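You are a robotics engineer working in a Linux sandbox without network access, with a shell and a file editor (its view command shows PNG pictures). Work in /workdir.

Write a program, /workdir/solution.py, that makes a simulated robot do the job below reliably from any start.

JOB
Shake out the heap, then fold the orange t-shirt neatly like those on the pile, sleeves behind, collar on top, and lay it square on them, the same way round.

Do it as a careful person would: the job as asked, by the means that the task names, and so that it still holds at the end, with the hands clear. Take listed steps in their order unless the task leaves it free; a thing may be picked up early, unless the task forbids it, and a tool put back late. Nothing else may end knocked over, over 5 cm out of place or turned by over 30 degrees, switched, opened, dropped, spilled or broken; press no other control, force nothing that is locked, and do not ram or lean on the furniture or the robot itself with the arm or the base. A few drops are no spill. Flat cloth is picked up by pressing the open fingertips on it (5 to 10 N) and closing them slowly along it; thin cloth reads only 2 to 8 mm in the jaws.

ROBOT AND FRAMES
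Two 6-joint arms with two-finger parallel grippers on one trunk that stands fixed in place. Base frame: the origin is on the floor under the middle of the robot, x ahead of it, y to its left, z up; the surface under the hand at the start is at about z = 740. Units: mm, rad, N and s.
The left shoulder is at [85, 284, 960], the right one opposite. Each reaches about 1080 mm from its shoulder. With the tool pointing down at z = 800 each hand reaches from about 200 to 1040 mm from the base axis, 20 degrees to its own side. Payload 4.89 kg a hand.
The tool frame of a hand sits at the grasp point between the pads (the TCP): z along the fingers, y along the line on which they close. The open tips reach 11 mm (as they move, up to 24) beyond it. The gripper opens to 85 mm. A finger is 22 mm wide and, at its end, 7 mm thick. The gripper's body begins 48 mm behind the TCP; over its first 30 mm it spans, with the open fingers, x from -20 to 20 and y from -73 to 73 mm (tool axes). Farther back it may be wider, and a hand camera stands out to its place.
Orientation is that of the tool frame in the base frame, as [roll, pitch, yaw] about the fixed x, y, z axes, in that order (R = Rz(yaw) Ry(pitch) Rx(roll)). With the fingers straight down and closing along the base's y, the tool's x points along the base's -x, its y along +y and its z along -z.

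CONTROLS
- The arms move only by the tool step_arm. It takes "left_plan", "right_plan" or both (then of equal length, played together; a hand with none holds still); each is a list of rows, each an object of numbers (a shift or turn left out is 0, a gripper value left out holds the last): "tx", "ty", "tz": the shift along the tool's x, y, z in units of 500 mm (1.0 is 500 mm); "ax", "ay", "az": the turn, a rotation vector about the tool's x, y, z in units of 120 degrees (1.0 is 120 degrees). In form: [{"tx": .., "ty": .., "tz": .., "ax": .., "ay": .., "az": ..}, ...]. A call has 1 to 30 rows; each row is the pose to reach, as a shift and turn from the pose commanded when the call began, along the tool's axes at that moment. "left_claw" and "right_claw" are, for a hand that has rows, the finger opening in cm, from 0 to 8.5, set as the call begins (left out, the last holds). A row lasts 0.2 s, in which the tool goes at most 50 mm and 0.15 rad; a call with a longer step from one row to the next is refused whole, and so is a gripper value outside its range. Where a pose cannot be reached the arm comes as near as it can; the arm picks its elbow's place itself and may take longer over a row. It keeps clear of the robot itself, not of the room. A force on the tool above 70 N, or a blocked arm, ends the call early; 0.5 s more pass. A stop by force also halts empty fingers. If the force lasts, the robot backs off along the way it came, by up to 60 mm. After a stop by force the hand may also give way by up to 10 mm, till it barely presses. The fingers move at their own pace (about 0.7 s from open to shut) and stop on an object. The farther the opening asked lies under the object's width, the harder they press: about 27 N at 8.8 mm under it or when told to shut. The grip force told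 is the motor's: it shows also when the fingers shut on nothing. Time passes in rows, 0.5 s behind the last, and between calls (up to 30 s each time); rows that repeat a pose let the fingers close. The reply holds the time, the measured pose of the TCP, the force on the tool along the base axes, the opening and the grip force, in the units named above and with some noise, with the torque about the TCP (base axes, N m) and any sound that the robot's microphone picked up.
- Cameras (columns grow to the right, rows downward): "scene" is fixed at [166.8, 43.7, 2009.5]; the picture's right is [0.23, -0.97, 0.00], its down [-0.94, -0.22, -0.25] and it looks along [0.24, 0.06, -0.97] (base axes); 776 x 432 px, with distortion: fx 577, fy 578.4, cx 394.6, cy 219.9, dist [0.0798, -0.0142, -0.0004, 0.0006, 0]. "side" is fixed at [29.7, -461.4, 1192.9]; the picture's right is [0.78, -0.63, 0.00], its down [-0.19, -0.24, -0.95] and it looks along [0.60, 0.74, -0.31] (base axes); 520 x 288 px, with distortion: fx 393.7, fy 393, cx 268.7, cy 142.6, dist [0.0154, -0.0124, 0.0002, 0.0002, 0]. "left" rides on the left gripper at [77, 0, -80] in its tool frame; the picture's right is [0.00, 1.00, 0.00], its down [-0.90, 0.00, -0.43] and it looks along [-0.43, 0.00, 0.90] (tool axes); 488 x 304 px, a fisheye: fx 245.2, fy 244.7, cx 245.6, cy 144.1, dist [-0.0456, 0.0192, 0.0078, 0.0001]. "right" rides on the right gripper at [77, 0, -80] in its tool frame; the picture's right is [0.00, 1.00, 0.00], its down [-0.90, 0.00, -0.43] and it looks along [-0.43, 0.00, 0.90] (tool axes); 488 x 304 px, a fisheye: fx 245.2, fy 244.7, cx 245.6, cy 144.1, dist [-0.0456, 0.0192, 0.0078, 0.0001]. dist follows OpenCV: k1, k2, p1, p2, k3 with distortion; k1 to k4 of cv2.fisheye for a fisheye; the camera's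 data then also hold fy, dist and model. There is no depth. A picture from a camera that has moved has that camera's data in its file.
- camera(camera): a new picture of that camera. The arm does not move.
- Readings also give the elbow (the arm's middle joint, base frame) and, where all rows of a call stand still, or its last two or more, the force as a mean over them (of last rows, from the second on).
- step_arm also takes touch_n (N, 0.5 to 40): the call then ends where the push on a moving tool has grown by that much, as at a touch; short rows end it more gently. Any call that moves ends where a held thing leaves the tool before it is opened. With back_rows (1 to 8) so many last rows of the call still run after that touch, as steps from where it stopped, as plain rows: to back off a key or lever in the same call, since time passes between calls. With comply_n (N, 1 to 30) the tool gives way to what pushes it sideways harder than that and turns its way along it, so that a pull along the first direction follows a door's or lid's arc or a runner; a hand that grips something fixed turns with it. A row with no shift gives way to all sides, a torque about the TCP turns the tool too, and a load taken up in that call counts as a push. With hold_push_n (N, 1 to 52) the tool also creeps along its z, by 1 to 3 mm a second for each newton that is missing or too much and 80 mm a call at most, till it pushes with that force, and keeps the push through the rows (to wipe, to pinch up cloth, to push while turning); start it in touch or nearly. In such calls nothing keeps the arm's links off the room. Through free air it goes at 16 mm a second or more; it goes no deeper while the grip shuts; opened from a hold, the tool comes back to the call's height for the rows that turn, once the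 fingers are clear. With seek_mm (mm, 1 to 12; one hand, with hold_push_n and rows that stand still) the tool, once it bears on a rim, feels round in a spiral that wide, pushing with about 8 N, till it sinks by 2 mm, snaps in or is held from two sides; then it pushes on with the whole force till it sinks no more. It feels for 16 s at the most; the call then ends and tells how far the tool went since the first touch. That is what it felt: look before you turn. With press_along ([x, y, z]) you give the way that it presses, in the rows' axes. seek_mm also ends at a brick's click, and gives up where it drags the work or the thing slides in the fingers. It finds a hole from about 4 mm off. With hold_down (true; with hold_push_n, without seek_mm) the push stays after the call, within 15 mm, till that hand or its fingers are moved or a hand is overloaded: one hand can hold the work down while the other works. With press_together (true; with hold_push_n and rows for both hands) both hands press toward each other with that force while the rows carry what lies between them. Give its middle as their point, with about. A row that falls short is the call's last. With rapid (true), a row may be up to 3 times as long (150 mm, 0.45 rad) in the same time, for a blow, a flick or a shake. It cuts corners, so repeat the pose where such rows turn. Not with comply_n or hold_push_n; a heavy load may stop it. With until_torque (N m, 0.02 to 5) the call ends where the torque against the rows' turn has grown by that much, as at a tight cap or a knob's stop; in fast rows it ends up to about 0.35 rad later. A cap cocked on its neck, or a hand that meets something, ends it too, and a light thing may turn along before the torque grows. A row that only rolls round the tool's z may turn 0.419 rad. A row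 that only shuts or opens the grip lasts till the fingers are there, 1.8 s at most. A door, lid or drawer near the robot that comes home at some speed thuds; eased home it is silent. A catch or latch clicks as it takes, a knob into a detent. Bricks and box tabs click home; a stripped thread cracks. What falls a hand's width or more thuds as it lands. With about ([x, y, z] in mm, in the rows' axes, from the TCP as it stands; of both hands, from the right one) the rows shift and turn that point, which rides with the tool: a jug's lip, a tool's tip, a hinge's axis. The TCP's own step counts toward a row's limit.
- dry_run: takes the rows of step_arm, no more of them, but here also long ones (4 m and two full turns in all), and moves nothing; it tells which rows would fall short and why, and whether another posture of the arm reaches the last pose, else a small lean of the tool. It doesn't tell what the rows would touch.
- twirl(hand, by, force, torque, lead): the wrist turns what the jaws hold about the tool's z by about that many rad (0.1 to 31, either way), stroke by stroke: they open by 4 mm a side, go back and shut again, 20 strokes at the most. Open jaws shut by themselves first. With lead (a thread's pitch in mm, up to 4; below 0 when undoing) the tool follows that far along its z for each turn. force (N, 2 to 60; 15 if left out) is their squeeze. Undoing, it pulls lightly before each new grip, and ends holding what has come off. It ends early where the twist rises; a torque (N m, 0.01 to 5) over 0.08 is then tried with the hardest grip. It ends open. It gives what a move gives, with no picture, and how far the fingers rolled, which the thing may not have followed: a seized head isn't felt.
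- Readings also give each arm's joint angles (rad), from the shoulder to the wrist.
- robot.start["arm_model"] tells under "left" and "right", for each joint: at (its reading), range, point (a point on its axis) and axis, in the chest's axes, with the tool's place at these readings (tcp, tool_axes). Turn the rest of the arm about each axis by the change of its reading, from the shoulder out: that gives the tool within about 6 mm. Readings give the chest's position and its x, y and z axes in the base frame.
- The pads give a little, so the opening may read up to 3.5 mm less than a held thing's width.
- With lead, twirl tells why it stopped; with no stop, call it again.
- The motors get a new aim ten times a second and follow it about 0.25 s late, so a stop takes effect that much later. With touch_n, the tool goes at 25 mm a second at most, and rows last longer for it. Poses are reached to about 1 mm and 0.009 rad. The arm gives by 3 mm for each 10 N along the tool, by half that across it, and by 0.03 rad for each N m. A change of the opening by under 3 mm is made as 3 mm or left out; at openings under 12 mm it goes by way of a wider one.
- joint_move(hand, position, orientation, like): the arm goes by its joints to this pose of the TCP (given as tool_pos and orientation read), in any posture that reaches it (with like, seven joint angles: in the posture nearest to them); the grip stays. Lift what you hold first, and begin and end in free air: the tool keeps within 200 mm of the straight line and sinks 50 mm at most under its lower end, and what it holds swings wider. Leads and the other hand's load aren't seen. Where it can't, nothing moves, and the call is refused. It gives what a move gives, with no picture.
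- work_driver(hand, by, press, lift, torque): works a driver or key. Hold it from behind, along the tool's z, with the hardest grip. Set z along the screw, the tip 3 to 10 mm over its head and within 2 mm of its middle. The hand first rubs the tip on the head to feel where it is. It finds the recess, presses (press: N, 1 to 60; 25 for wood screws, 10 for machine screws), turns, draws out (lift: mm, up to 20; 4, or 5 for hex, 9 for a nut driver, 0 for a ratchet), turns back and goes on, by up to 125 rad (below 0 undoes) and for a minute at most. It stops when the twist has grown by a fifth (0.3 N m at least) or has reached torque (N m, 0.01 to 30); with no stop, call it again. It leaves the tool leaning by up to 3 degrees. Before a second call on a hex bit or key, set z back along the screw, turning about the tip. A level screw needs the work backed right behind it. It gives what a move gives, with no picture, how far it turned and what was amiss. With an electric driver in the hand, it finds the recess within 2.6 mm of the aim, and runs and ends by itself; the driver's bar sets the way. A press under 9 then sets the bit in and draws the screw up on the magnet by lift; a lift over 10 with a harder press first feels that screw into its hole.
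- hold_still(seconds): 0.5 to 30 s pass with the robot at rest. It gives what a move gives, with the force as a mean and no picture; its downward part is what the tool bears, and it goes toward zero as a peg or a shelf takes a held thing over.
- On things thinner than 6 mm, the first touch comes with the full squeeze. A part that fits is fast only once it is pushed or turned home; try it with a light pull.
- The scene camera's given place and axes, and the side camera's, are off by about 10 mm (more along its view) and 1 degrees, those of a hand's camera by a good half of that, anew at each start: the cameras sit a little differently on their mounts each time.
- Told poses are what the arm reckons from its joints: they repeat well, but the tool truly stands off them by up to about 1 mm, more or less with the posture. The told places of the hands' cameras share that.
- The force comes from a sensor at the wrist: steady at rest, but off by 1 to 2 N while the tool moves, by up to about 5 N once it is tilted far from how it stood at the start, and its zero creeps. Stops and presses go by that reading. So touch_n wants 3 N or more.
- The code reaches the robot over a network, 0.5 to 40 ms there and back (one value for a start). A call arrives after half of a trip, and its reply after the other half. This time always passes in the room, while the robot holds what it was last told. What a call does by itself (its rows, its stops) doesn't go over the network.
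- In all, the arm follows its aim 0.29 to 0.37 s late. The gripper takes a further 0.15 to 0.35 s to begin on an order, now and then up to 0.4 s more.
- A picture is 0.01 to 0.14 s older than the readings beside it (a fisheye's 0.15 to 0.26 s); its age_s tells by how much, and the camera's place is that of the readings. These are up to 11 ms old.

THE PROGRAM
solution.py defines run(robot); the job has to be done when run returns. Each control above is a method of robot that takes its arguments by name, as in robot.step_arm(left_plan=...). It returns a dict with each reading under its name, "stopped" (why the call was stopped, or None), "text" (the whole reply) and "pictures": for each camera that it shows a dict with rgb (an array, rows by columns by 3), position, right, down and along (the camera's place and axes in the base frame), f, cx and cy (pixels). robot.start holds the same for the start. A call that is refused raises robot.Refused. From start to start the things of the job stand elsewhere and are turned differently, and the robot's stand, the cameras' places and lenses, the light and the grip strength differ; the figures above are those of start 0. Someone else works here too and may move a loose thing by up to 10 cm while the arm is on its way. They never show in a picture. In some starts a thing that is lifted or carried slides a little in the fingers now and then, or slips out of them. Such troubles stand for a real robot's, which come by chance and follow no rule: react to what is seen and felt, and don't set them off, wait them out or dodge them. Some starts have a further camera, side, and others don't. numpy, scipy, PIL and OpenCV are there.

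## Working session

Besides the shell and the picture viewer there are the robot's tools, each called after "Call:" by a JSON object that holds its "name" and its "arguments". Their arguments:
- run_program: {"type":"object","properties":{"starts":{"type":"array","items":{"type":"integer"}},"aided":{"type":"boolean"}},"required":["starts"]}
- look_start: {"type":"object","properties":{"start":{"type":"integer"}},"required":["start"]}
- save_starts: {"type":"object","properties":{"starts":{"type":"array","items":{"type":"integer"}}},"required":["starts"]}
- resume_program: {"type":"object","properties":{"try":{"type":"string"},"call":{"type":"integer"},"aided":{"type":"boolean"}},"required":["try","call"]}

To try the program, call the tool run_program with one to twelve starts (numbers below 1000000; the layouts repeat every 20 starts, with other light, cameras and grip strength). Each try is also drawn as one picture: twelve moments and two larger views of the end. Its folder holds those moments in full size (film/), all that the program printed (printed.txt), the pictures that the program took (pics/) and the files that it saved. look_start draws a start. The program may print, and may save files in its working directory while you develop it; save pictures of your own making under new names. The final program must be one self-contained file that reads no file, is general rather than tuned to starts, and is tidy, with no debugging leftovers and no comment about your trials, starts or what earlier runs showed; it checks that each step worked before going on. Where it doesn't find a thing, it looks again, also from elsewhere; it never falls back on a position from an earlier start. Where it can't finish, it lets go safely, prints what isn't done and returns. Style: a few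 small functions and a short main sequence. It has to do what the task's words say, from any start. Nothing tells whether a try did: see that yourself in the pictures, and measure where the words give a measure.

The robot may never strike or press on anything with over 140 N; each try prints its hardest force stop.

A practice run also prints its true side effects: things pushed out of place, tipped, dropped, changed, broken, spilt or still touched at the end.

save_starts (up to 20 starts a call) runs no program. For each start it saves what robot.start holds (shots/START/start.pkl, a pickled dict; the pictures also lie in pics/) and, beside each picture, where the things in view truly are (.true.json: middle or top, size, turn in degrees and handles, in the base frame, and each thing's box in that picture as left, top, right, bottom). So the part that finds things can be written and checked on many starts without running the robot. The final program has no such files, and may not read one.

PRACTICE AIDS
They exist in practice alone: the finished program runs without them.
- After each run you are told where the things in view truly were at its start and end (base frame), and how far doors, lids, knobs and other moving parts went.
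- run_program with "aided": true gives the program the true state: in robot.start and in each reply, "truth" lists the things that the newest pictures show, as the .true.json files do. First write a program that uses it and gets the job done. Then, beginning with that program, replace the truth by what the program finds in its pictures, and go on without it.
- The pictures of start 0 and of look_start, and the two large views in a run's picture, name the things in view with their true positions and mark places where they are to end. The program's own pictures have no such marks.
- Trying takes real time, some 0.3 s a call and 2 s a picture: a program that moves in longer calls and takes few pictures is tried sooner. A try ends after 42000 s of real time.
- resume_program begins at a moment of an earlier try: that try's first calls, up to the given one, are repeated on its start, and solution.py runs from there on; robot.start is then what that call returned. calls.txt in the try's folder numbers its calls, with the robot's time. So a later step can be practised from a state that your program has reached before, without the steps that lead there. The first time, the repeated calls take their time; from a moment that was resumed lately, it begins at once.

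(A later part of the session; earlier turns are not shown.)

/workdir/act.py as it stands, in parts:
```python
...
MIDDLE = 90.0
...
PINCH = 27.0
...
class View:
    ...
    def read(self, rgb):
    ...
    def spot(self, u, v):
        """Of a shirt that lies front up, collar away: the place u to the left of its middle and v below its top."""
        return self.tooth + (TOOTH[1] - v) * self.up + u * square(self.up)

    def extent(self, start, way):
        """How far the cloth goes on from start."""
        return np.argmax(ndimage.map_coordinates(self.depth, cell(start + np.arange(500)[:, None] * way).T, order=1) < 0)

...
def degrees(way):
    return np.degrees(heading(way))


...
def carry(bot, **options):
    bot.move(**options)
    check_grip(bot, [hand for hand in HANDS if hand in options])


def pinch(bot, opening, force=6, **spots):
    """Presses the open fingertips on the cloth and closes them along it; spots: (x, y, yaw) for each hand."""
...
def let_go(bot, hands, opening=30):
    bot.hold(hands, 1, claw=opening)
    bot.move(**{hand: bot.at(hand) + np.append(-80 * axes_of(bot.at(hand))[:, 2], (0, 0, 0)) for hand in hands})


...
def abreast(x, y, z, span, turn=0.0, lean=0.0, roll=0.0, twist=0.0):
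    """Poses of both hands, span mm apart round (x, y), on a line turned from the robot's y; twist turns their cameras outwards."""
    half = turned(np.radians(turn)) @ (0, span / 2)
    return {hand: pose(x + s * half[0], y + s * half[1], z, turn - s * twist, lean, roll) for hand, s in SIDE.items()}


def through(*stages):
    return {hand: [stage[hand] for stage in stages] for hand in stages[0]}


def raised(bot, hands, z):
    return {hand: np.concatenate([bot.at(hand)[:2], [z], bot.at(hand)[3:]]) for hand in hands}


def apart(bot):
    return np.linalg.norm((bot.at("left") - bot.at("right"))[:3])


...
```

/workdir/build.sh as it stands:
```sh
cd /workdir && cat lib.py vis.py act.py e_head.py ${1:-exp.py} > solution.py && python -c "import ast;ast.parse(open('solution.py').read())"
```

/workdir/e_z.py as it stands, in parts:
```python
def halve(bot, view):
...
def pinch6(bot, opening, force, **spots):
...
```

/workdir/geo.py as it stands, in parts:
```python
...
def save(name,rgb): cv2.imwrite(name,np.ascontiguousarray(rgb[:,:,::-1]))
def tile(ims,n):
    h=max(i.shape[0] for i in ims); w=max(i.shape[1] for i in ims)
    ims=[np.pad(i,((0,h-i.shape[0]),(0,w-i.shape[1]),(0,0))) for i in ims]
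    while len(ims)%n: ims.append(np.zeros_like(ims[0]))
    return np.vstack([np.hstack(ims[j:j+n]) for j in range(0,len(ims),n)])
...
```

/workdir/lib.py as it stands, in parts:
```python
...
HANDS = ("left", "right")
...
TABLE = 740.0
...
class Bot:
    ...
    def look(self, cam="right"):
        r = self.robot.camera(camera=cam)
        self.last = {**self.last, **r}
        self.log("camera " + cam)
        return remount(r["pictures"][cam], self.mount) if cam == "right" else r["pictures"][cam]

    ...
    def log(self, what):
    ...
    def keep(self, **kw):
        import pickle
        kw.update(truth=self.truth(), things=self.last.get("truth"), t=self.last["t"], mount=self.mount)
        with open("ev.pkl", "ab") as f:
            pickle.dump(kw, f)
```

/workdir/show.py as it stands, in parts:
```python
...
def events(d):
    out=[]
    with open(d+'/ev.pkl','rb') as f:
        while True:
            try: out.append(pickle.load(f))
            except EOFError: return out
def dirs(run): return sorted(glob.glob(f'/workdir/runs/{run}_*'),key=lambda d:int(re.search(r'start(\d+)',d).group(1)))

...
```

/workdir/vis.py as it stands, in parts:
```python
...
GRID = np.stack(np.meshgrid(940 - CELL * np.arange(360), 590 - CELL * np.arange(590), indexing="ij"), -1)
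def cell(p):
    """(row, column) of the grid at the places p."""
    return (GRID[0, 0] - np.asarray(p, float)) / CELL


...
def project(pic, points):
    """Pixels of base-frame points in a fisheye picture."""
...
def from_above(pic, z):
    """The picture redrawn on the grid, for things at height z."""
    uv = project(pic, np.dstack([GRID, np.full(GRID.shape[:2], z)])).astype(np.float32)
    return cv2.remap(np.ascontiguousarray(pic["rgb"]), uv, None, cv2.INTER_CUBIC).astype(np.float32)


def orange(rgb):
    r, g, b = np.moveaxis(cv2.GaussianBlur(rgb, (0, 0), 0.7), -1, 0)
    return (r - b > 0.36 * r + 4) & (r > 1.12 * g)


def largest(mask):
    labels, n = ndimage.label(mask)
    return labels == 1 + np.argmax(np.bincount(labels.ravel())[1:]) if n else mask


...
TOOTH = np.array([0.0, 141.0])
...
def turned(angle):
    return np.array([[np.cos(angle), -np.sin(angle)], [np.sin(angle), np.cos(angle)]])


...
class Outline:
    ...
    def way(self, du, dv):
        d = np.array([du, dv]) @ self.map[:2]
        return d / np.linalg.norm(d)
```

```bash
cd /workdir; cat e_z.py; cat e_fold.py; cat e_pin.py; cat rep.sh; cat show.py; cat kin.py; cat exp.py; ls runs runs/*/ | head -80
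```

```text
def halve(bot, view):
    up = view.up
    half = (TOOTH[1] + view.extent(view.tooth, -up)) / 2
    left, right = (view.spot(s * 135, half + 2) for s in (1, -1))
    pinch(bot, 28, left=(*left, degrees(up) - 90), right=(*right, degrees(up) + 90))
    span = apart(bot)

    def stage(along, lift, lean, pull=15):
        return abreast(*((left + right) / 2 + along * up), TABLE + PINCH + lift, span + pull, degrees(up), lean, twist=90)

    arc = [stage(75 - 235 * np.sin(a), 235 * np.cos(a), 25 * np.sin(a)) for a in np.radians((18, 36, 54, 70))]
    carry(bot, step=60, **through(stage(40, 130, 0), stage(90, 260, 0), *arc))
    carry(bot, step=35, **through(stage(-165, 25, 25, 10), stage(-185, 8, 25, 4)))
    let_go(bot, HANDS, 24)


def pinch6(bot, opening, force, **spots):
    bot.keep(tag="pinch", at={h: (np.array(v[:2]), v[3]) for h, v in spots.items()})
    bot.move(right=PARK["right"])
    for hand, p in sorted(spots.items(), key=lambda spot: spot[1][0]):
        bot.move(claw=opening, **{hand: [np.r_[p[0], PARK[hand][1], TABLE + 200, p[3:]], p + (0, 0, 85, 0, 0, 0), p + (0, 0, 45, 0, 0, 0)]})
    bot.move(step=25, **spots)
    bot.hold(spots, 2, hold_push_n=force)
    bot.hold(spots, 1, claw=0, hold_push_n=force)
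    check_grip(bot, spots)


def zlay(bot, view, pile):
    centre, way = pile
    up = view.up
    length = TOOTH[1] - 4 + view.extent(view.spot(90, TOOTH[1]), -up)
    vs = (44, length - 12)
    pinch6(bot, 38, 8, **{hand: pose(*view.spot(HALF_WIDTH, v), TABLE + PINCH + 4, degrees(up), lean) for hand, v, lean in zip(HANDS, vs, (-12, 12))})
    lean = (centre[0] - 490) / 4

    def stage(origin, way, across, z, rolls, pull=10, lean=lean):
        return {hand: pose(*(origin + (length / 2 + 4 - vs[k] + pull * (0.5 - k)) * way + across * square(way)), z, degrees(way), lean + 23 * k, rolls[k]) for k, hand in enumerate(HANDS)}

    here = view.spot(0, length / 2 + 4)
    carry(bot, step=60, **through(stage(here, up, -50, 950, (-10, -10), lean=-12), stage(here, up, -130, 1200, (-20, -5), lean=-5)))
    bot.keep(tag="hang", raw=[bot.look(c) for c in ("side", "scene")])
    z = PILE_TOP + 22
    carry(bot, step=45, wait=2, **through(stage(centre, way, 100, z + 385, (-30, -5)), stage(centre, way, -5, z + 290, (-40, -15)), stage(centre, way, -107, z + 205, (-45, -20))))
    bot.keep(tag="turn", raw=[bot.look(c) for c in ("left", "right", "scene")])
    carry(bot, step=35, **through(stage(centre, way, -37, z + 160, (-40, -20)), stage(centre, way, 33, z + 90, (-30, -20))))
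    bot.keep(tag="mid", raw=[bot.look(c) for c in ("right",)])
    carry(bot, step=35, **through(stage(centre, way, 98, z + 26, (-25, -20), 5), stage(centre, way, 112, z + 20, (-25, -20), 2)))
    let_go(bot, HANDS, 32)


def run(robot):
    bot = Bot(robot)
    bot.mount = np.array(MOUNTS[3])
    view = see(bot, "hem")
    halve(bot, view)
    view = see(bot, "half")
    zlay(bot, view, find_pile(bot))
    bot.move(left=[pose(550, -100, 1000), PARK["left"]])
    final(bot)

def run(robot):
    bot = Bot(robot)
    bot.mount = np.array(MOUNTS[3])
    view = see(bot, "half")
    put_on_pile(bot, view, find_pile(bot))
    final(bot)

def run(robot):
    bot = Bot(robot)
    bot.mount = np.array(MOUNTS[3])
    view = see(bot, "strip")
    yaw = degrees(view.up)
    for v, opening, force, tw in ((450, 28, 14, 90), (370, 48, 6, 90), (290, 48, 14, 90), (90, 48, 10, 90)):
        l, r = (view.grip(view.spot(0, v), s * square(view.up), 24) for s in (1, -1))
        try:
            pinch(bot, opening, force, left=(*l, yaw - tw), right=(*r, yaw + tw))
        except Lost:
            pass
        bot.move(step=40, **raised(bot, HANDS, 830))
        bot.note("TRIAL", v, opening, force, [bot.last[h + "_grip_width"] for h in HANDS])
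        bot.keep(tag=f"t{v}", raw=[bot.look(c) for c in ("left", "right", "side")])
        bot.move(step=40, **raised(bot, HANDS, 775))
        let_go(bot, HANDS, 45)
    view = see(bot, "after")
cd /workdir; date; sh both.sh $1 ${2:-1.0} ${3:-4}; grep -hE "VIEW|PROF|put|stretched|SHORT|LOST|pile|stopped" runs/$1*/log.txt | cut -c1-250; grep -hv camera runs/$1*/log.txt | grep -A1 -E "w[0-9]\.|w1[0-9]\." | grep -v "^--" | sed 's/F\[[^]]*\]//g; s/{.*}//; s/, / /g; s/^\[[^t]*/[/' | cut -c1-130
import sys, pickle, glob, re
from geo import *
def events(d):
    out=[]
    with open(d+'/ev.pkl','rb') as f:
        while True:
            try: out.append(pickle.load(f))
            except EOFError: return out
def dirs(run): return sorted(glob.glob(f'/workdir/runs/{run}_*'),key=lambda d:int(re.search(r'start(\d+)',d).group(1)))

exec(open('/workdir/lib.py').read()+open('/workdir/vis.py').read())
def merged(e,z=745):
    p=e['pics']
    if len(p)==1: return from_above(p[0],z)
    return np.where(GRID[..., :1] < 570, from_above(p[0], z), from_above(p[1], z))
def top(e,marks=True,label='',z=745,crop=(25,355,50,420),scale=1):
    im=merged(e,z).clip(0,255).astype(np.uint8)
    if scale!=1: im=cv2.resize(im,None,fx=scale,fy=scale,interpolation=cv2.INTER_CUBIC if scale>1 else cv2.INTER_AREA)
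    t=e.get('truth')
    px=lambda p:tuple(int(round((v+.5)*scale-.5)) for v in cell(p[:2])[::-1])
    if t and marks:
        for p,c in zip(t['own_corners']+[t['neck']],[(255,0,0),(255,0,0),(0,0,255),(0,0,255),(0,200,0)]):
            cv2.circle(im,px(p),3,c,1)
    for p in e.get('pts',[]): cv2.drawMarker(im,px(p),(0,0,0),cv2.MARKER_CROSS,9)
    c=[int(v*scale) for v in crop]
    im=im[c[0]:c[1],c[2]:c[3]].copy()
    cv2.putText(im,label,(4,14),0,.45,(200,0,200),1)
    return im
def shots(d):
    ev=events(d); out=[]
    for e in ev:
        if 'pics' in e: out.append(e)
        elif e['tag']=='pinch' and out: out[-1].setdefault('pts',[]).extend(v[0] for v in e['at'].values())
    return out
if __name__=='__main__':
    run=sys.argv[1]; sc=float(sys.argv[2]) if len(sys.argv)>2 else .6; first=int(sys.argv[3]) if len(sys.argv)>3 else 0
    only=sys.argv[4].split(',') if len(sys.argv)>4 else None
    rows=[[top(e,label=d.split('start')[1]+' '+e['tag'],scale=sc) for e in shots(d)[first:]] for d in dirs(run) if not only or d.split('start')[1] in only]
    n=max(map(len,rows)); blank=np.zeros_like(next(r for r in rows if r)[0])
    save('/workdir/view/a.png',tile([im for r in rows for im in r+[blank]*(n-len(r))],n))
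"""offline clearance checker"""
import numpy as np, pickle
from scipy.spatial.transform import Rotation as Rot
from scipy.optimize import least_squares
from lib import tool
M=pickle.load(open('/workdir/shots/0/start.pkl','rb'))['arm_model']
def fk(hand,q):
    m=M[hand]; R=np.eye(3); t=np.zeros(3); pts=[];ax=[]
    for i in range(7):
        p=R@np.array(m['point'][i])+t; a=R@np.array(m['axis'][i]); pts.append(p+[0,0,960]); ax.append(a)
        if i==2: continue
        D=Rot.from_rotvec(a/np.linalg.norm(a)*(q[i]-m['at'][i])).as_matrix()
        R=D@R; t=D@(t-p)+p
    return R@np.array(m['tcp'])+t+[0,0,960], R@np.array(m['tool_axes']).T, pts, ax
def ik(hand,p,R,q0=None):
    q0=np.array(M[hand]['at'] if q0 is None else q0,float)
    def f(q):
        a,b,_,_=fk(hand,q); return np.r_[a-p,300*Rot.from_matrix(b.T@R).as_rotvec(),(q-q0)*.01]
    r=least_squares(f,q0,method='lm'); return r.x,np.linalg.norm(r.fun[:6])
def capsules(hand,q):
    p,R,P,A=fk(hand,q)
    s=1 if hand=='left' else -1
    out=A[1]*s   # outward
    c={'upper':(P[1],P[3]-out*131,55),'elbow':(P[3]-out*190,P[3]+out*20,60),'fore':(P[3],P[4],42),'w1':(P[4]+out*38,P[5],42)}
    u=P[6]+R[:,2]*-100; d=(u-P[5])/100
    c['w2']=(P[5]-d*20,u,42); c['w3']=(u-R[:,2]*20,p-R[:,2]*95,42)
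    c['grip']=(p-R[:,2]*60+R[:,1]*50,p-R[:,2]*60-R[:,1]*50,22)
    c['cam']=(p-R[:,2]*90+R[:,0]*80,p-R[:,2]*110+R[:,0]*40,20)
    return c
def pts(c,n=12): return c[0]+np.linspace(0,1,n)[:,None]*(c[1]-c[0])
def clear(hand,q):
    res={}
    for k,c in capsules(hand,q).items():
        P=pts(c); r=c[2]
        sh=np.hypot(np.maximum(0,740-P[:,0]),np.maximum(0,1420-P[:,2])).min()-r
        for n,v in (('side',585-np.abs(P[:,1]).max()-r),('back',935-P[:,0].max()-r),('shelf',sh),('table',P[:,2].min()-740-r)):
            if n not in res or v<res[n][0]: res[n]=(round(v),k)
    return res
def mutual(ql,qr):
    best=(1e9,)
    for k,a in capsules('left',ql).items():
        for l,b in capsules('right',qr).items():
            d=np.linalg.norm(pts(a)[:,None]-pts(b)[None],axis=2).min()-a[2]-b[2]
            if d<best[0]: best=(round(d),k,l)
    return best
def solve(hand,p,R,n=4):
    m=M[hand]; q=np.array(m['at']); p0,R0,_,_=fk(hand,q); rv=Rot.from_matrix(R0.T@R).as_rotvec()
    for s in np.arange(1,n+1)/n:
        q,e=ik(hand,p0+s*(np.array(p)-p0),R0@Rot.from_rotvec(s*rv).as_matrix(),q)
    return q,e
def check(left=None,right=None):
    qs={}
    for h,g in (('left',left),('right',right)):
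        if g is None: continue
        q,e=solve(h,*g); qs[h]=q
        rg=np.array(M[h]['range']); bad=[i for i in range(7) if i!=2 and not rg[i,0]<q[i]<rg[i,1]]
        print(h,g[0],'err %.0f'%e,np.round(q,2),clear(h,q),'LIMIT %s'%bad if bad else '')
    if len(qs)==2: print('   mutual',mutual(qs['left'],qs['right']))
def ck(l=None,r=None,label=''):
    qs={};s=label
    for h,p in (('left',l),('right',r)):
        if p is None: continue
        p=list(p)+[0]*(6-len(p))
        q,e=solve(h,p[:3],tool(*p[3:])) if abs(p[3])<170 else solve(h,p[:3],tool(np.sign(p[3])*170,*p[4:])); qs[h]=q
        rg=np.array(M[h]['range']); bad=[i for i in range(7) if i!=2 and not rg[i,0]+.03<q[i]<rg[i,1]-.03]
        c=clear(h,q)
        s+=f" {h[0]}{np.round(p).astype(int).tolist()} el{q[3]:.2f}"+(f' ERR{e:.0f}' if e>1 else '')+(f' LIM{bad}' if bad else '')+''.join(f' {k}{v}' for k,v in c.items() if v[0]<45 and k!='table')
    if len(qs)==2: s+=f" mutual{mutual(qs['left'],qs['right'])}"
    print(s)

def ms(o): return ' '.join(f"{p[:2]}{o.matched[p+'+']*10:.0f}/{o.matched[p+'-']*10:.0f}" for p in ('collar','shoulder','sleeve','side','hem'))

def run(robot):
    bot = Bot(robot)
    calibrate(bot)
    last, laid = "start", 0
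    for k in range(9):
        view = View(bot)
        bot.keep(tag=last, pics=view.pics)
        bot.note("VIEW", k, last, ms(view.outline), view.mask.sum() * 4, view.printed())
        if last == "laid" or k == 8:
            break
        try:
            if view.shows_shoulders():
                last = "laid" if lay_by_shoulders(bot, view) else "turned"
            elif last == "start":
                lift_heap(bot, view)
                last = "heap"
            elif last in ("heap", "lost", "pair2", "turned"):
                hang_by_corner(bot, view, (0, 1) if last == "heap" else (1, 0))
                last = "line"
            elif last == "line":
                spread_by_corners(bot, view.tip(np.array([0, 1.])), view.tip(np.array([0, -1.])))
                last = "pair"
            else:
                low = view.tip(np.array([1., 0]))
                ends = [view.tip(np.array([-.4, s])) for s in (1, -1)]
                ends = sorted((e for e in ends if np.linalg.norm(e[0] - low[0]) > 200), key=lambda e: np.linalg.norm(e[0] - low[0]))
                if ends:
                    spread_by_corners(bot, low, ends[0])
                    last = "pair2"
                else:
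                    hang_by_corner(bot, view, (1, 0))
                    last = "line"
        except Lost:
            drop_safely(bot)
            last = "lost"
runs:
002_start0
003_start0
003_start2
003_start5
003_start6
004_start0
004_start1
004_start10
004_start11
004_start2
004_start3
004_start4
004_start5
004_start6
004_start7
004_start8
004_start9
005_start13
005_start18
005_start8
005_start9
006_start0
006_start1
006_start2
006_start3
006_start4
006_start5
007_start3
008_start3
009_start3
010_start3
011_start3
012_start3
013_start3
014_start3
015_start3
016_start3
017_start3
018_start3
019_start3
020_start3

runs/002_start0/:
calls.txt
film
film.png
pics
printed.txt
solution.py

runs/003_start0/:
calls.txt
film
film.png
pics
printed.txt
solution.py
top_01.png
top_02.png
top_03.png

runs/003_start2/:
calls.txt
film
film.png
pics
printed.txt
solution.py
top_01.png
top_02.png
top_03.png

runs/003_start5/:
calls.txt
film
film.png
pics
printed.txt
solution.py
```

View /workdir/start0/pics/000_scene.png

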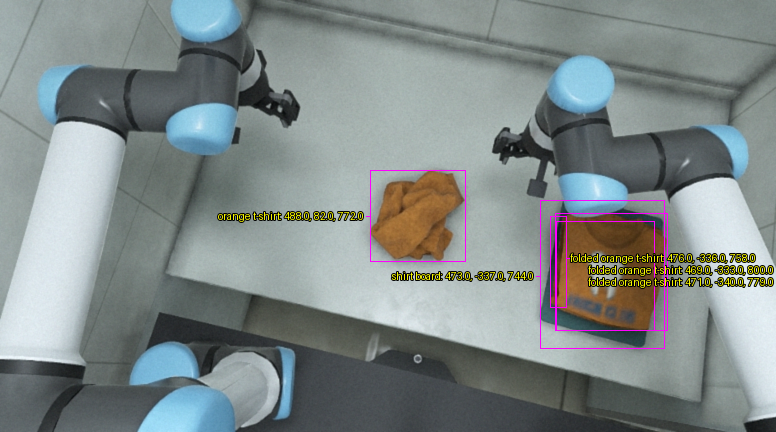

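View /workdir/view/a.png

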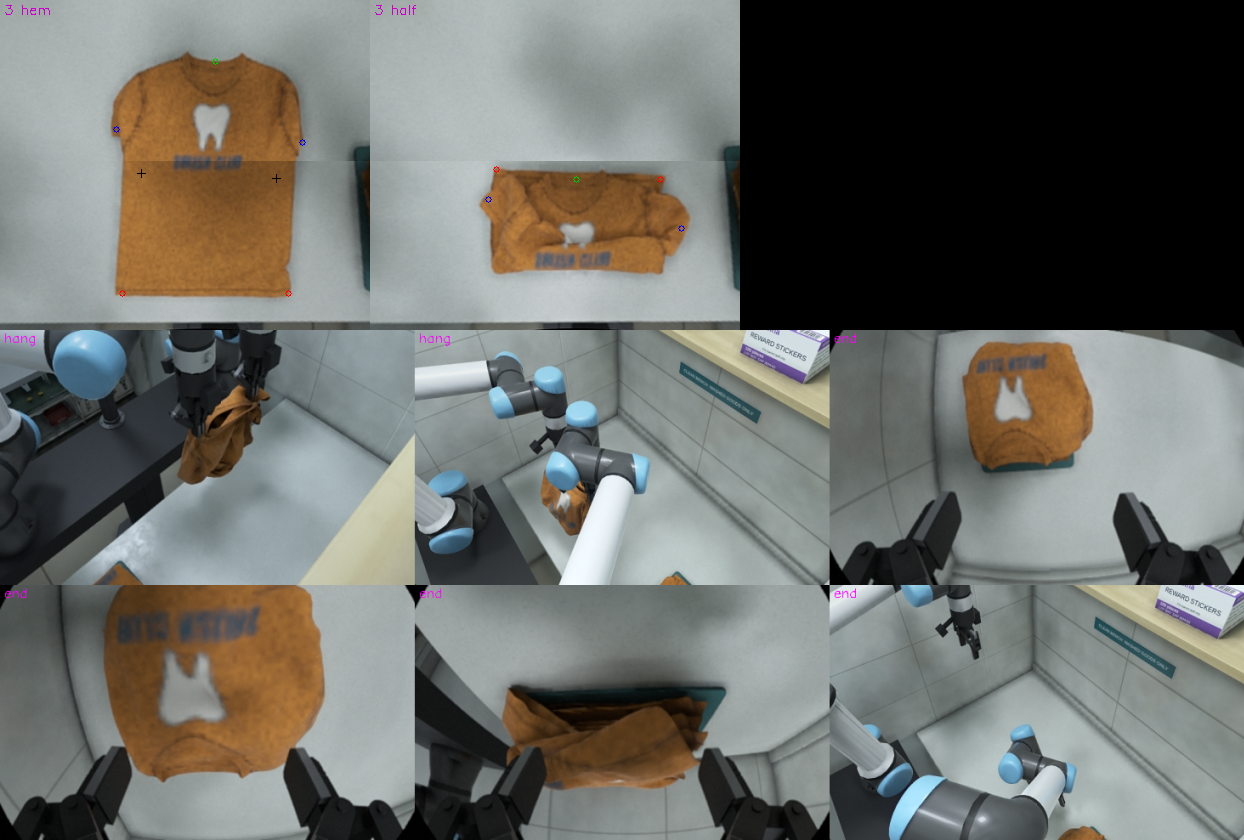

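```bash
cd /workdir
python - <<'E'
import re
s=open('e_z.py').read()
a=s.index('def halve'); b=s.index('def pinch6')
s=s[:a]+'''def halve(bot, view):
    up = view.up
    half = (TOOTH[1] + view.extent(view.tooth, -up)) / 2
    left, right = (view.spot(s * 135, half - 2) for s in (1, -1))
    pinch(bot, 28, left=(*left, degrees(up) - 90), right=(*right, degrees(up) + 90))
    span = apart(bot)

    def stage(x, lift, lean, pull=15):
        return abreast(x, MIDDLE, TABLE + PINCH + lift, span + pull, 0, lean, twist=90)

    carry(bot, step=60, wait=3, **through(raised(bot, HANDS, 860), stage(700, 300, 15)))
    bot.keep(tag="hang", raw=[bot.look(c) for c in ("side",)])
    carry(bot, step=45, **through(stage(690, 245, 20), stage(400, 25, 25, 10), stage(375, 8, 25, 4)))
    let_go(bot, HANDS, 24)


'''+s[b:]
s=s.replace("pinch6(bot, 38, 8,","pinch6(bot, 45, 8,").replace("vs = (44, length - 12)","vs = (42, length - 16)")
open('e_z.py','w').write(s)
E
sh build.sh e_z.py; cat both.sh raw.py; sed -n 1,400p runs/014_start3/calls.txt | sed -n 140,146p | cut -c1-150
```

```text
cd /workdir; python show.py $1 ${2:-1.2}; python raw.py $1 0 ${3:-4}; python - <<'P'
import cv2,numpy as np
a=cv2.imread('view/a.png'); b=cv2.imread('view/b.png'); b=cv2.resize(b,None,fx=.85,fy=.85,interpolation=cv2.INTER_AREA)
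w=max(a.shape[1],b.shape[1]); cv2.imwrite('view/a.png',np.vstack([np.pad(i,((0,0),(0,w-i.shape[1]),(0,0))) for i in (a,b)]))
P
from show import *
d=dirs(sys.argv[1])[int(sys.argv[2]) if len(sys.argv)>2 else 0]
ims=[]
for e in events(d):
    for p in e.get('raw',[]):
        im=cv2.resize(np.ascontiguousarray(p['rgb']),(488,300),interpolation=cv2.INTER_AREA); cv2.putText(im,e['tag'],(4,14),0,.5,(255,0,255),1); ims.append(im)
save('view/b.png',tile(ims,int(sys.argv[3]) if len(sys.argv)>3 else 3))
140 225.3 s step_arm
141 227.9 s step_arm
142 232.2 s step_arm
143 233.7 s step_arm
144 234.7 s step_arm
145 236.4 s step_arm
146 236.4 s camera
```

Call:
{"name": "resume_program", "arguments": {"try": "014_start3", "call": 144, "aided": true}}

```text
start 3: the program ran to its end; ended at 299 s after 48 calls; force stops 0; side effects: none; picture: runs/021_start3/film.png
truly, at the start (base frame, mm): orange t-shirt middle [491.0, 87.0, 772.0], its own corners (two of the hem, then the upper outer ends) [[428.0, 97.0, 741.0], [502.0, 84.0, 741.0], [573.0, -1.0, 741.0], [440.0, 20.0, 741.0]], the middle of its top edge [538.0, -22.0, 743.0], 18% lying open; folded orange t-shirt middle [456.0, -334.0, 800.0], turned -85.0 degrees; folded orange t-shirt middle [462.0, -336.0, 779.0], turned -84.0 degrees; folded orange t-shirt middle [468.0, -332.0, 758.0], turned -87.0 degrees; shirt board middle [461.0, -337.0, 744.0], turned -86.0 degrees
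truly, at the end (base frame, mm): orange t-shirt middle [446.0, -328.0, 823.0], its own corners (two of the hem, then the upper outer ends) [[524.0, -220.0, 811.0], [554.0, -347.0, 811.0], [463.0, -308.0, 811.0], [469.0, -343.0, 821.0]], the middle of its top edge [559.0, -311.0, 818.0], 30% lying open; folded orange t-shirt middle [456.0, -334.0, 800.0], turned -85.0 degrees; shirt board middle [461.0, -337.0, 744.0], turned -86.0 degrees
```

```bash
cd /workdir; sh rep.sh 021 1.2 4
```

```text
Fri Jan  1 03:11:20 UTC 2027
VIEW hem co9/8 sh9/9 sl1/1 si10/9 he10/10 161232 8552.0 [643.62708538  68.62610402]
   PROFILE -2.2 [(45, 144, 151), (120, 196, 177), (220, 172, 171), (330, 174, 169), (440, 178, 167)] [121, 124, 125, 349, 345, 342]
SHORT [[342.0, 226.0, 847.0, -90.0, 25.0, -0.0], [342.0, -48.0, 846.0, 90.0, 25.0, 0.0]] t: 262.1
VIEW half co4/9 sh6/4 sl4/1 si1/1 he0/0 88996 9040.0 [480.52572498  93.95135641]
   PROFILE 0.8 [(45, 151, 179), (120, 201, 222), (220, 171, 178), (330, 0, 0), (440, 0, 0)] [132, 137, 134, 103, 104, 105]
pile [ 455. -336.] 5.710592269897463 [233.43572417 206.37071396]
[t=253.7] step 1 0   | l [549 207 766 -92 0 0]  w3.2 | r [538 -62 766 88 0 0]  w3.2
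       C[[315 249 742] [315 -87 745] [593 -113 747] [619 259 741]] N[757 61 742] open 0.82 top 775.0
[t=256.4] step 10 None   | l [701 232 1063 -90 14 0]  w2.8 | r [701 -51 1064 90 14 0]  w3.2
       C[[667 246 799] [671 -75 813] [704 -126 891] [699 289 893]] N[711 94 825] open 0.13 top 1052.0
[t=259.5] step 12 None   | l [376 226 775 -90 25 0]  w2.8 | r [376 -48 774 90 25 0]  w3.2
       C[[583 253 753] [601 -83 743] [490 -103 741] [490 268 741]] N[605 93 747] open 0.48 top 778.0
[t=277.5] step 1 0   | l [577 198 769 1 -12 0]  w7.2 | r [398 199 769 0 12 0]  w4.0
       C[[579 231 752] [598 -68 743] [485 -95 741] [490 268 741]] N[604 111 747] open 0.44 top 773.0
[t=280.0] step 9 None   | l [584 -36 1195 1 -5 -20]  w6.8 | r [396 -36 1197 1 18 -5]  w4.0
       C[[588 -20 1147] [605 -56 894] [510 -115 827] [509 -22 1049]] N[608 -59 1087] open 0.12 top 1193.0
[t=283.6] step 14 None   | l [551 -434 1033 6 -9 -45]  w6.8 | r [359 -452 1034 5 14 -20]  w4.0
       C[[548 -436 984] [556 -352 812] [463 -308 811] [477 -439 890]] N[574 -469 933] open 0.17 top 1033.0
[t=285.5] step 6 None   | l [539 -295 918 6 -9 -31]  w6.8 | r [347 -315 918 5 14 -20]  w4.0
       C[[536 -288 868] [556 -352 813] [463 -308 811] [471 -363 824]] N[566 -375 843] open 0.22 top 918.0
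[t=287.0] step 4 None   | l [528 -215 849 6 -9 -25]  w6.8 | r [342 -234 848 6 14 -20]  w4.0
       C[[524 -220 811] [554 -347 811] [463 -308 811] [468 -342 821]] N[561 -310 819] open 0.29 top 860.0
```

View /workdir/view/a.png

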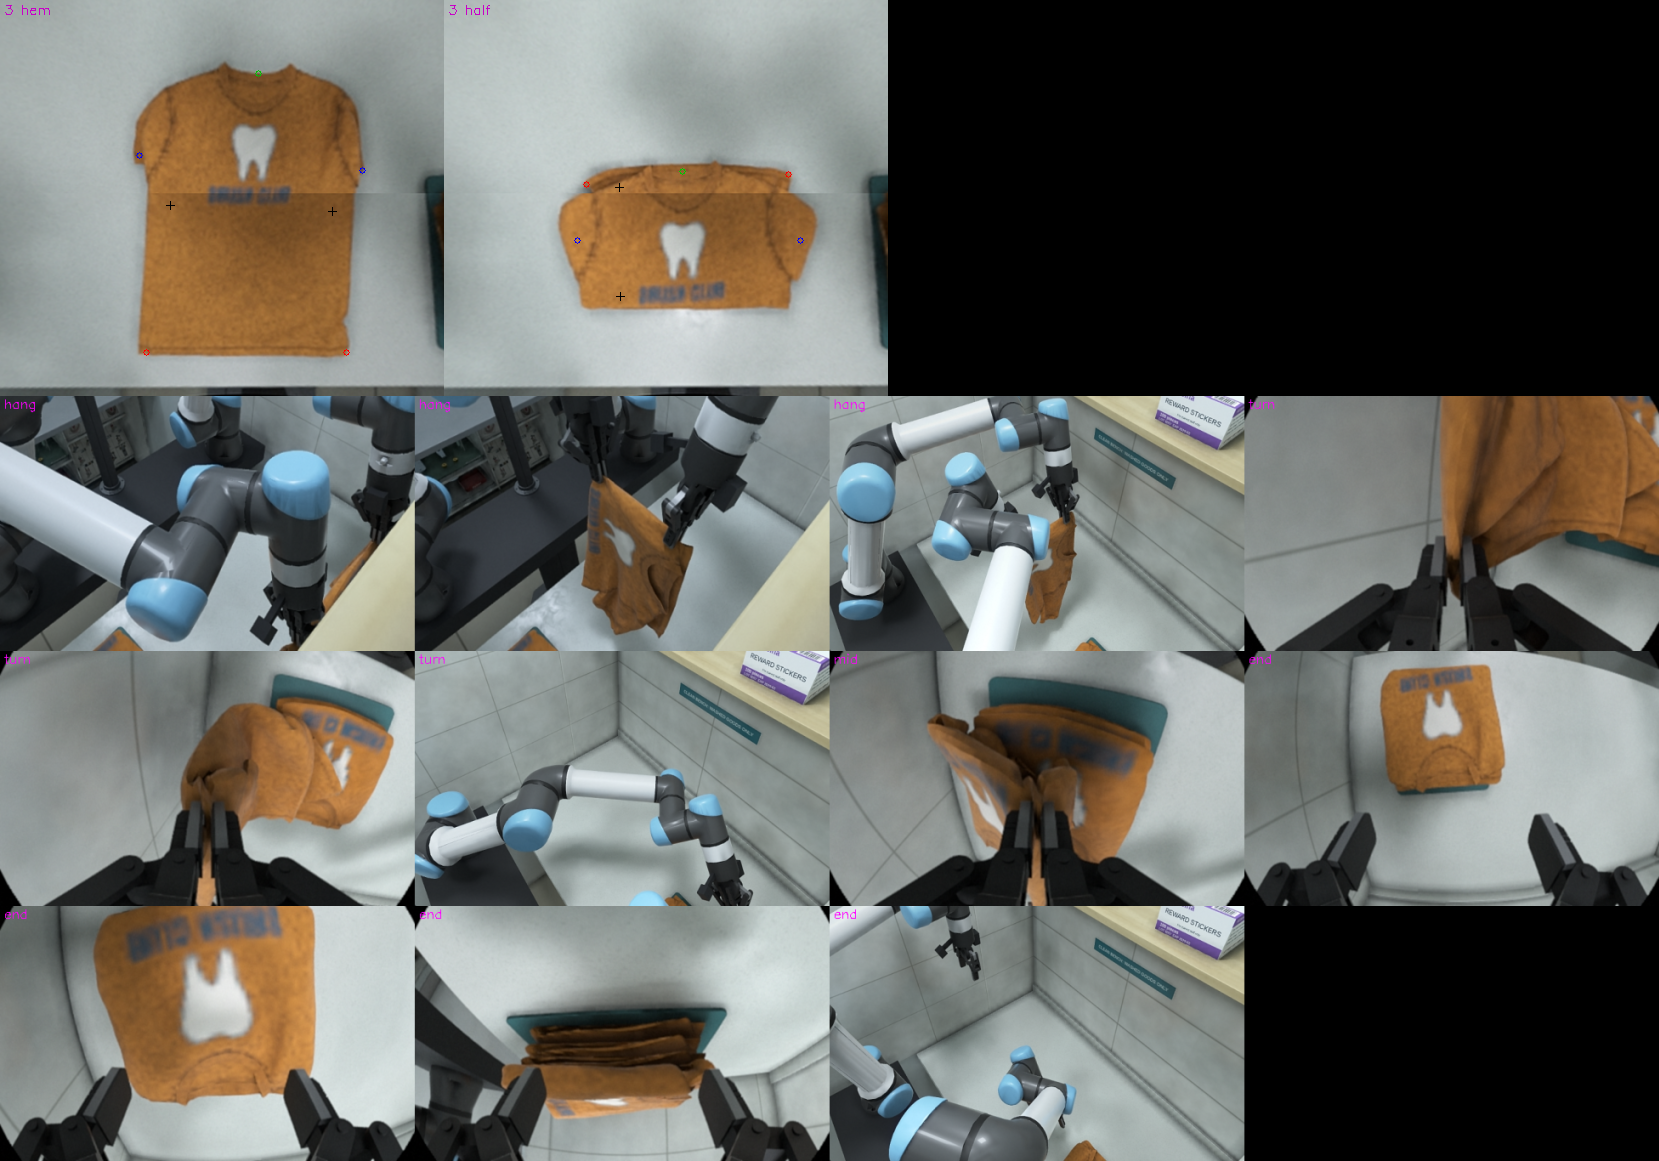

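```bash
cd /workdir
cat > endv.py <<'E'
"""pile before / after, from above"""
from show import *
def box(pic,z):
    rgb=from_above(pic,z); m=largest(ndimage.binary_fill_holes(orange(rgb)&(GRID[...,1]<-150)))
    return rgb,m
ims=[]
for d in dirs(sys.argv[1]):
    ev=events(d); p=[e for e in ev if e['tag']=='pile']; en=[e for e in ev if e['tag']=='end']
    if not p or not en: continue
    rgb0,m0=box(p[-1]['pile'],806)
    r0=cv2.minAreaRect(np.argwhere(m0)[:,::-1].astype(np.float32))
    row=[]
    for pic,z in ((p[-1]['pile'],806),(en[-1]['raw'][0],826)):
        rgb,m=box(pic,z); r=cv2.minAreaRect(np.argwhere(m)[:,::-1].astype(np.float32))
        print(d[-10:],np.round(GRID[0,0]-2*np.array(r[0][::-1])),np.round(2*np.array(r[1])),round(r[2],1),'fill %.2f'%(m.sum()/r[1][0]/r[1][1]))
        k=2.5; im=cv2.resize(rgb.clip(0,255).astype(np.uint8),None,fx=k,fy=k,interpolation=cv2.INTER_CUBIC)
        cv2.polylines(im,[((cv2.boxPoints(r0)+.5)*k).astype(np.int32)],True,(0,0,255),1)
        c=(np.array(r0[0])*k).astype(int); row.append(im[c[1]-200:c[1]+200,c[0]-190:c[0]+190].copy())
    cv2.putText(row[1],d.split('start')[1],(4,14),0,.5,(255,0,255),1)
    ims+=row if len(dirs(sys.argv[1]))<3 else row[1:]
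save('view/e.png',tile(ims,4))
E
python endv.py 021; ls runs/021_start3/film runs/021_start3/pics | head -50
```

```text
021_start3 [ 455. -336.] [233. 206.] 84.3 fill 0.87
021_start3 [ 450. -324.] [252. 233.] 84.8 fill 0.87
runs/021_start3/film:
00_234s.png
01_247s.png
02_247s.png
03_261s.png
04_275s.png
05_275s.png
06_280s.png
07_280s.png
08_284s.png
09_297s.png
10_297s.png
11_299s.png

runs/021_start3/pics:
180_right.json
180_right.png
182_right.json
182_right.png
191_side.json
191_side.png
197_right.json
197_right.png
199_right.json
199_right.png
201_right.json
201_right.png
210_side.json
210_side.png
211_scene.json
211_scene.png
213_left.json
213_left.png
214_right.json
214_right.png
215_scene.json
215_scene.png
217_right.json
217_right.png
223_right.json
223_right.png
225_right.json
225_right.png
227_right.json
227_right.png
228_scene.json
228_scene.png
```

View /workdir/view/e.png

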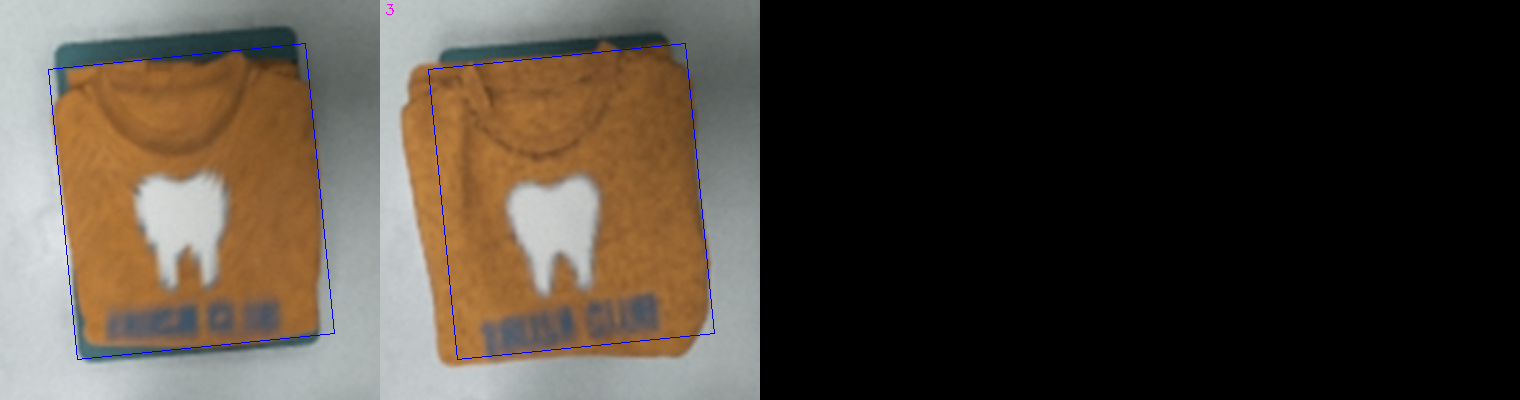

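View /workdir/runs/021_start3/film.png

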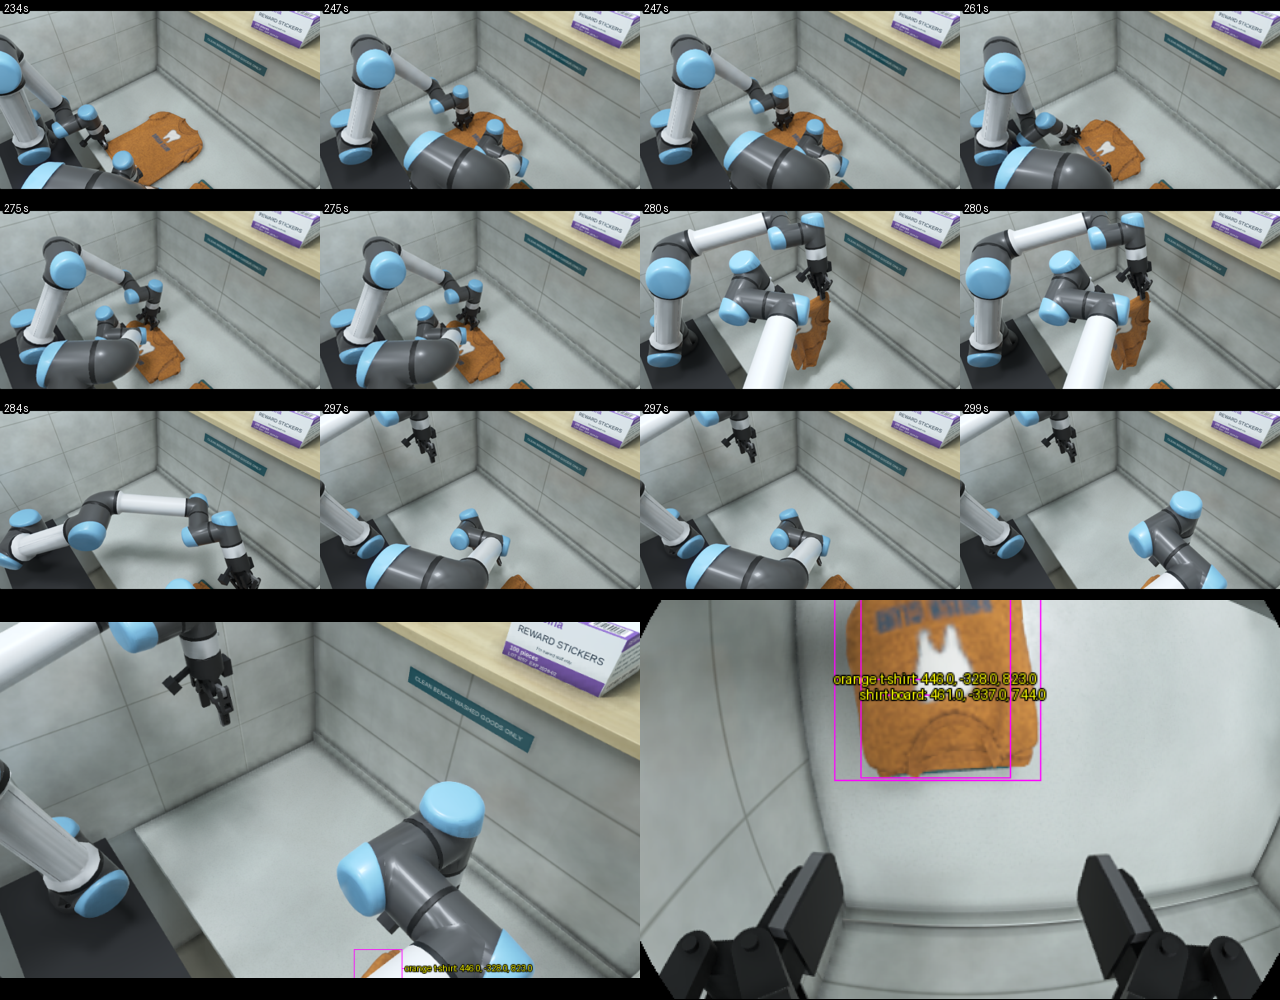

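```bash
cd /workdir; python - <<'E'
import cv2,numpy as np
ims=[cv2.resize(cv2.imread(f'runs/021_start3/pics/{n}.png'),(732,456),interpolation=cv2.INTER_CUBIC) for n in ('223_right','225_right','227_right','210_side')]
cv2.imwrite('view/b.png',np.vstack([np.hstack(ims[:2]),np.hstack(ims[2:])]))
E
cat runs/021_start3/calls.txt | sed -n 178,232p | tr '\n' ';'; python - <<'E'
import sys; sys.argv=['x']
exec(open('/workdir/show.py').read().split("if __name__")[0])
e=events('/workdir/runs/021_start3')[-1]
for t in e['things']: print(t)
E
```

```text
178 283.6 s camera;179 285.5 s step_arm;180 285.5 s camera;181 287.0 s step_arm;182 288.5 s step_arm;183 289.6 s step_arm;184 291.7 s step_arm;185 293.2 s step_arm;186 293.2 s camera;187 294.7 s step_arm;188 294.7 s camera;189 296.8 s step_arm;190 296.8 s camera;191 296.8 s camera;192 298.7 s step_arm;{'name': 'orange t-shirt', 'centre': [446.0, -328.0, 823.0], 'corners': [[329.0, -237.0, 817.0], [364.0, -437.0, 829.0], [579.0, -418.0, 811.0], [560.0, -212.0, 824.0]], 'top_z': 859.0, 'own_corners': [[524.0, -220.0, 811.0], [554.0, -347.0, 811.0], [463.0, -308.0, 811.0], [469.0, -343.0, 821.0]], 'lies_open': 0.3, 'neck': [559.0, -311.0, 818.0]}
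{'name': 'folded orange t-shirt', 'centre': [456.0, -334.0, 800.0], 'size': [215.0, 244.0, 21.0], 'yaw': -85.0, 'tilt': 0, 'foot_top_z': [789.0, 810.0]}
{'name': 'folded orange t-shirt', 'centre': [462.0, -336.0, 779.0], 'size': [215.0, 244.0, 21.0], 'yaw': -84.0, 'tilt': 0, 'foot_top_z': [767.0, 791.0]}
{'name': 'folded orange t-shirt', 'centre': [468.0, -332.0, 758.0], 'size': [215.0, 244.0, 21.0], 'yaw': -87.0, 'tilt': 0, 'foot_top_z': [746.0, 770.0]}
{'name': 'shirt board', 'centre': [461.0, -337.0, 744.0], 'size': [220.0, 290.0, 8.0], 'yaw': -86.0, 'tilt': 0, 'foot_top_z': [740.0, 748.0]}
```

View /workdir/view/b.png

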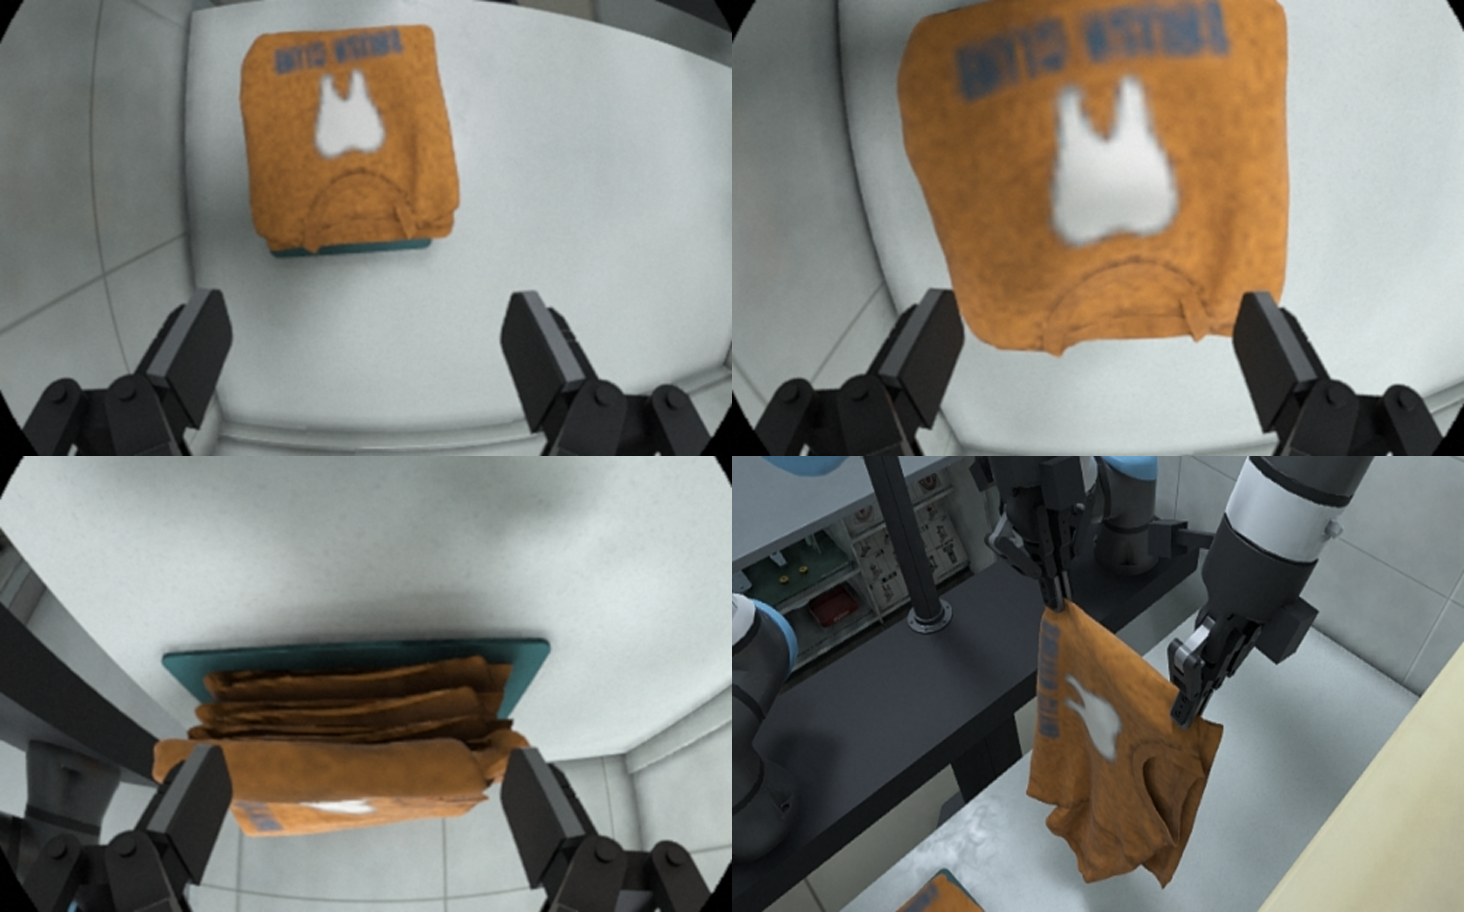

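```bash
cd /workdir; cat > stereo.py <<'E'
from show import *
def heights(pics, zs, box):
    r0,r1,c0,c1=box
    G=cv2.resize(GRID[r0:r1,c0:c1].astype(np.float32),None,fx=2,fy=2,interpolation=cv2.INTER_LINEAR).astype(float)
    costs=[];cols=[]
    for z in zs:
        P=np.dstack([G,np.full(G.shape[:2],z)]); ims=[]
        for p in pics:
            uv=project(p,P).astype(np.float32)
            im=cv2.remap(np.ascontiguousarray(p['rgb']),uv,None,cv2.INTER_CUBIC).astype(np.float32)
            if not ims: cols.append(im)
            g=np.log(im[...,:2].mean(-1)+8); g=cv2.GaussianBlur(g,(0,0),1.3)-cv2.GaussianBlur(g,(0,0),4)
            ims.append(g/np.sqrt(cv2.GaussianBlur(g*g,(0,0),5)+1e-5))
        s=sum(ims[i]*ims[j] for i in range(len(ims)) for j in range(i))
        costs.append(cv2.GaussianBlur(s,(0,0),6))
    costs=ndimage.gaussian_filter1d(np.array(costs),1,axis=0); k=costs.argmax(0)
    col=np.take_along_axis(np.array(cols),k[None,...,None],0)[0]
    return zs[k],col,costs.max(0)
if __name__=='__main__':
    ims=[]
    for d in dirs(sys.argv[1]):
        en=[e for e in events(d) if e['tag']=='end']
        if not en: continue
        e=en[-1]; pile=[t for t in e['things'] or [] if t['name'].startswith('folded')]
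        c=cell(pile[0]['centre'][:2]).astype(int) if pile else np.array([235,462])
        box=(c[0]-85,c[0]+85,c[1]-80,c[1]+80)
        h,col,q=heights([p for p in e['raw'] if len(p['dist'])==4][:int(sys.argv[2]) if len(sys.argv)>2 else 2],np.arange(800,880,1.5),box)
        hm=cv2.applyColorMap(((h-805)/60*255).clip(0,255).astype(np.uint8),cv2.COLORMAP_TURBO)[...,::-1].copy()
        col=col.clip(0,255).astype(np.uint8); m=orange(col.astype(np.float32)); m=ndimage.binary_fill_holes(m); hm[~m]//=4
        if pile:
            t=pile[0]; R=turned(np.radians(t['yaw']+90)); P=np.array(t['centre'][:2])+np.array([[122,107.5],[122,-107.5],[-122,-107.5],[-122,107.5]])@R.T
            px=((cell(P)-[box[0],box[2]])*2)[:,::-1].astype(np.int32)
            for im in (hm,col): cv2.polylines(im,[px],True,(0,0,255),1)
        print(d[-10:],'height pct',np.percentile(h[ndimage.binary_erosion(m,iterations=12)],[5,25,50,75,95]),'top',e['truth'] and e['truth']['top_z'])
        cv2.putText(col,d.split('start')[1],(4,14),0,.5,(255,0,255),1)
        ims+=[col,hm]
    save('view/e.png',tile(ims,6 if len(ims)>6 else 4))
E
python stereo.py 021
```

```text
021_start3 height pct [819.5  827.   833.   840.5  849.65] top 859.0
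```

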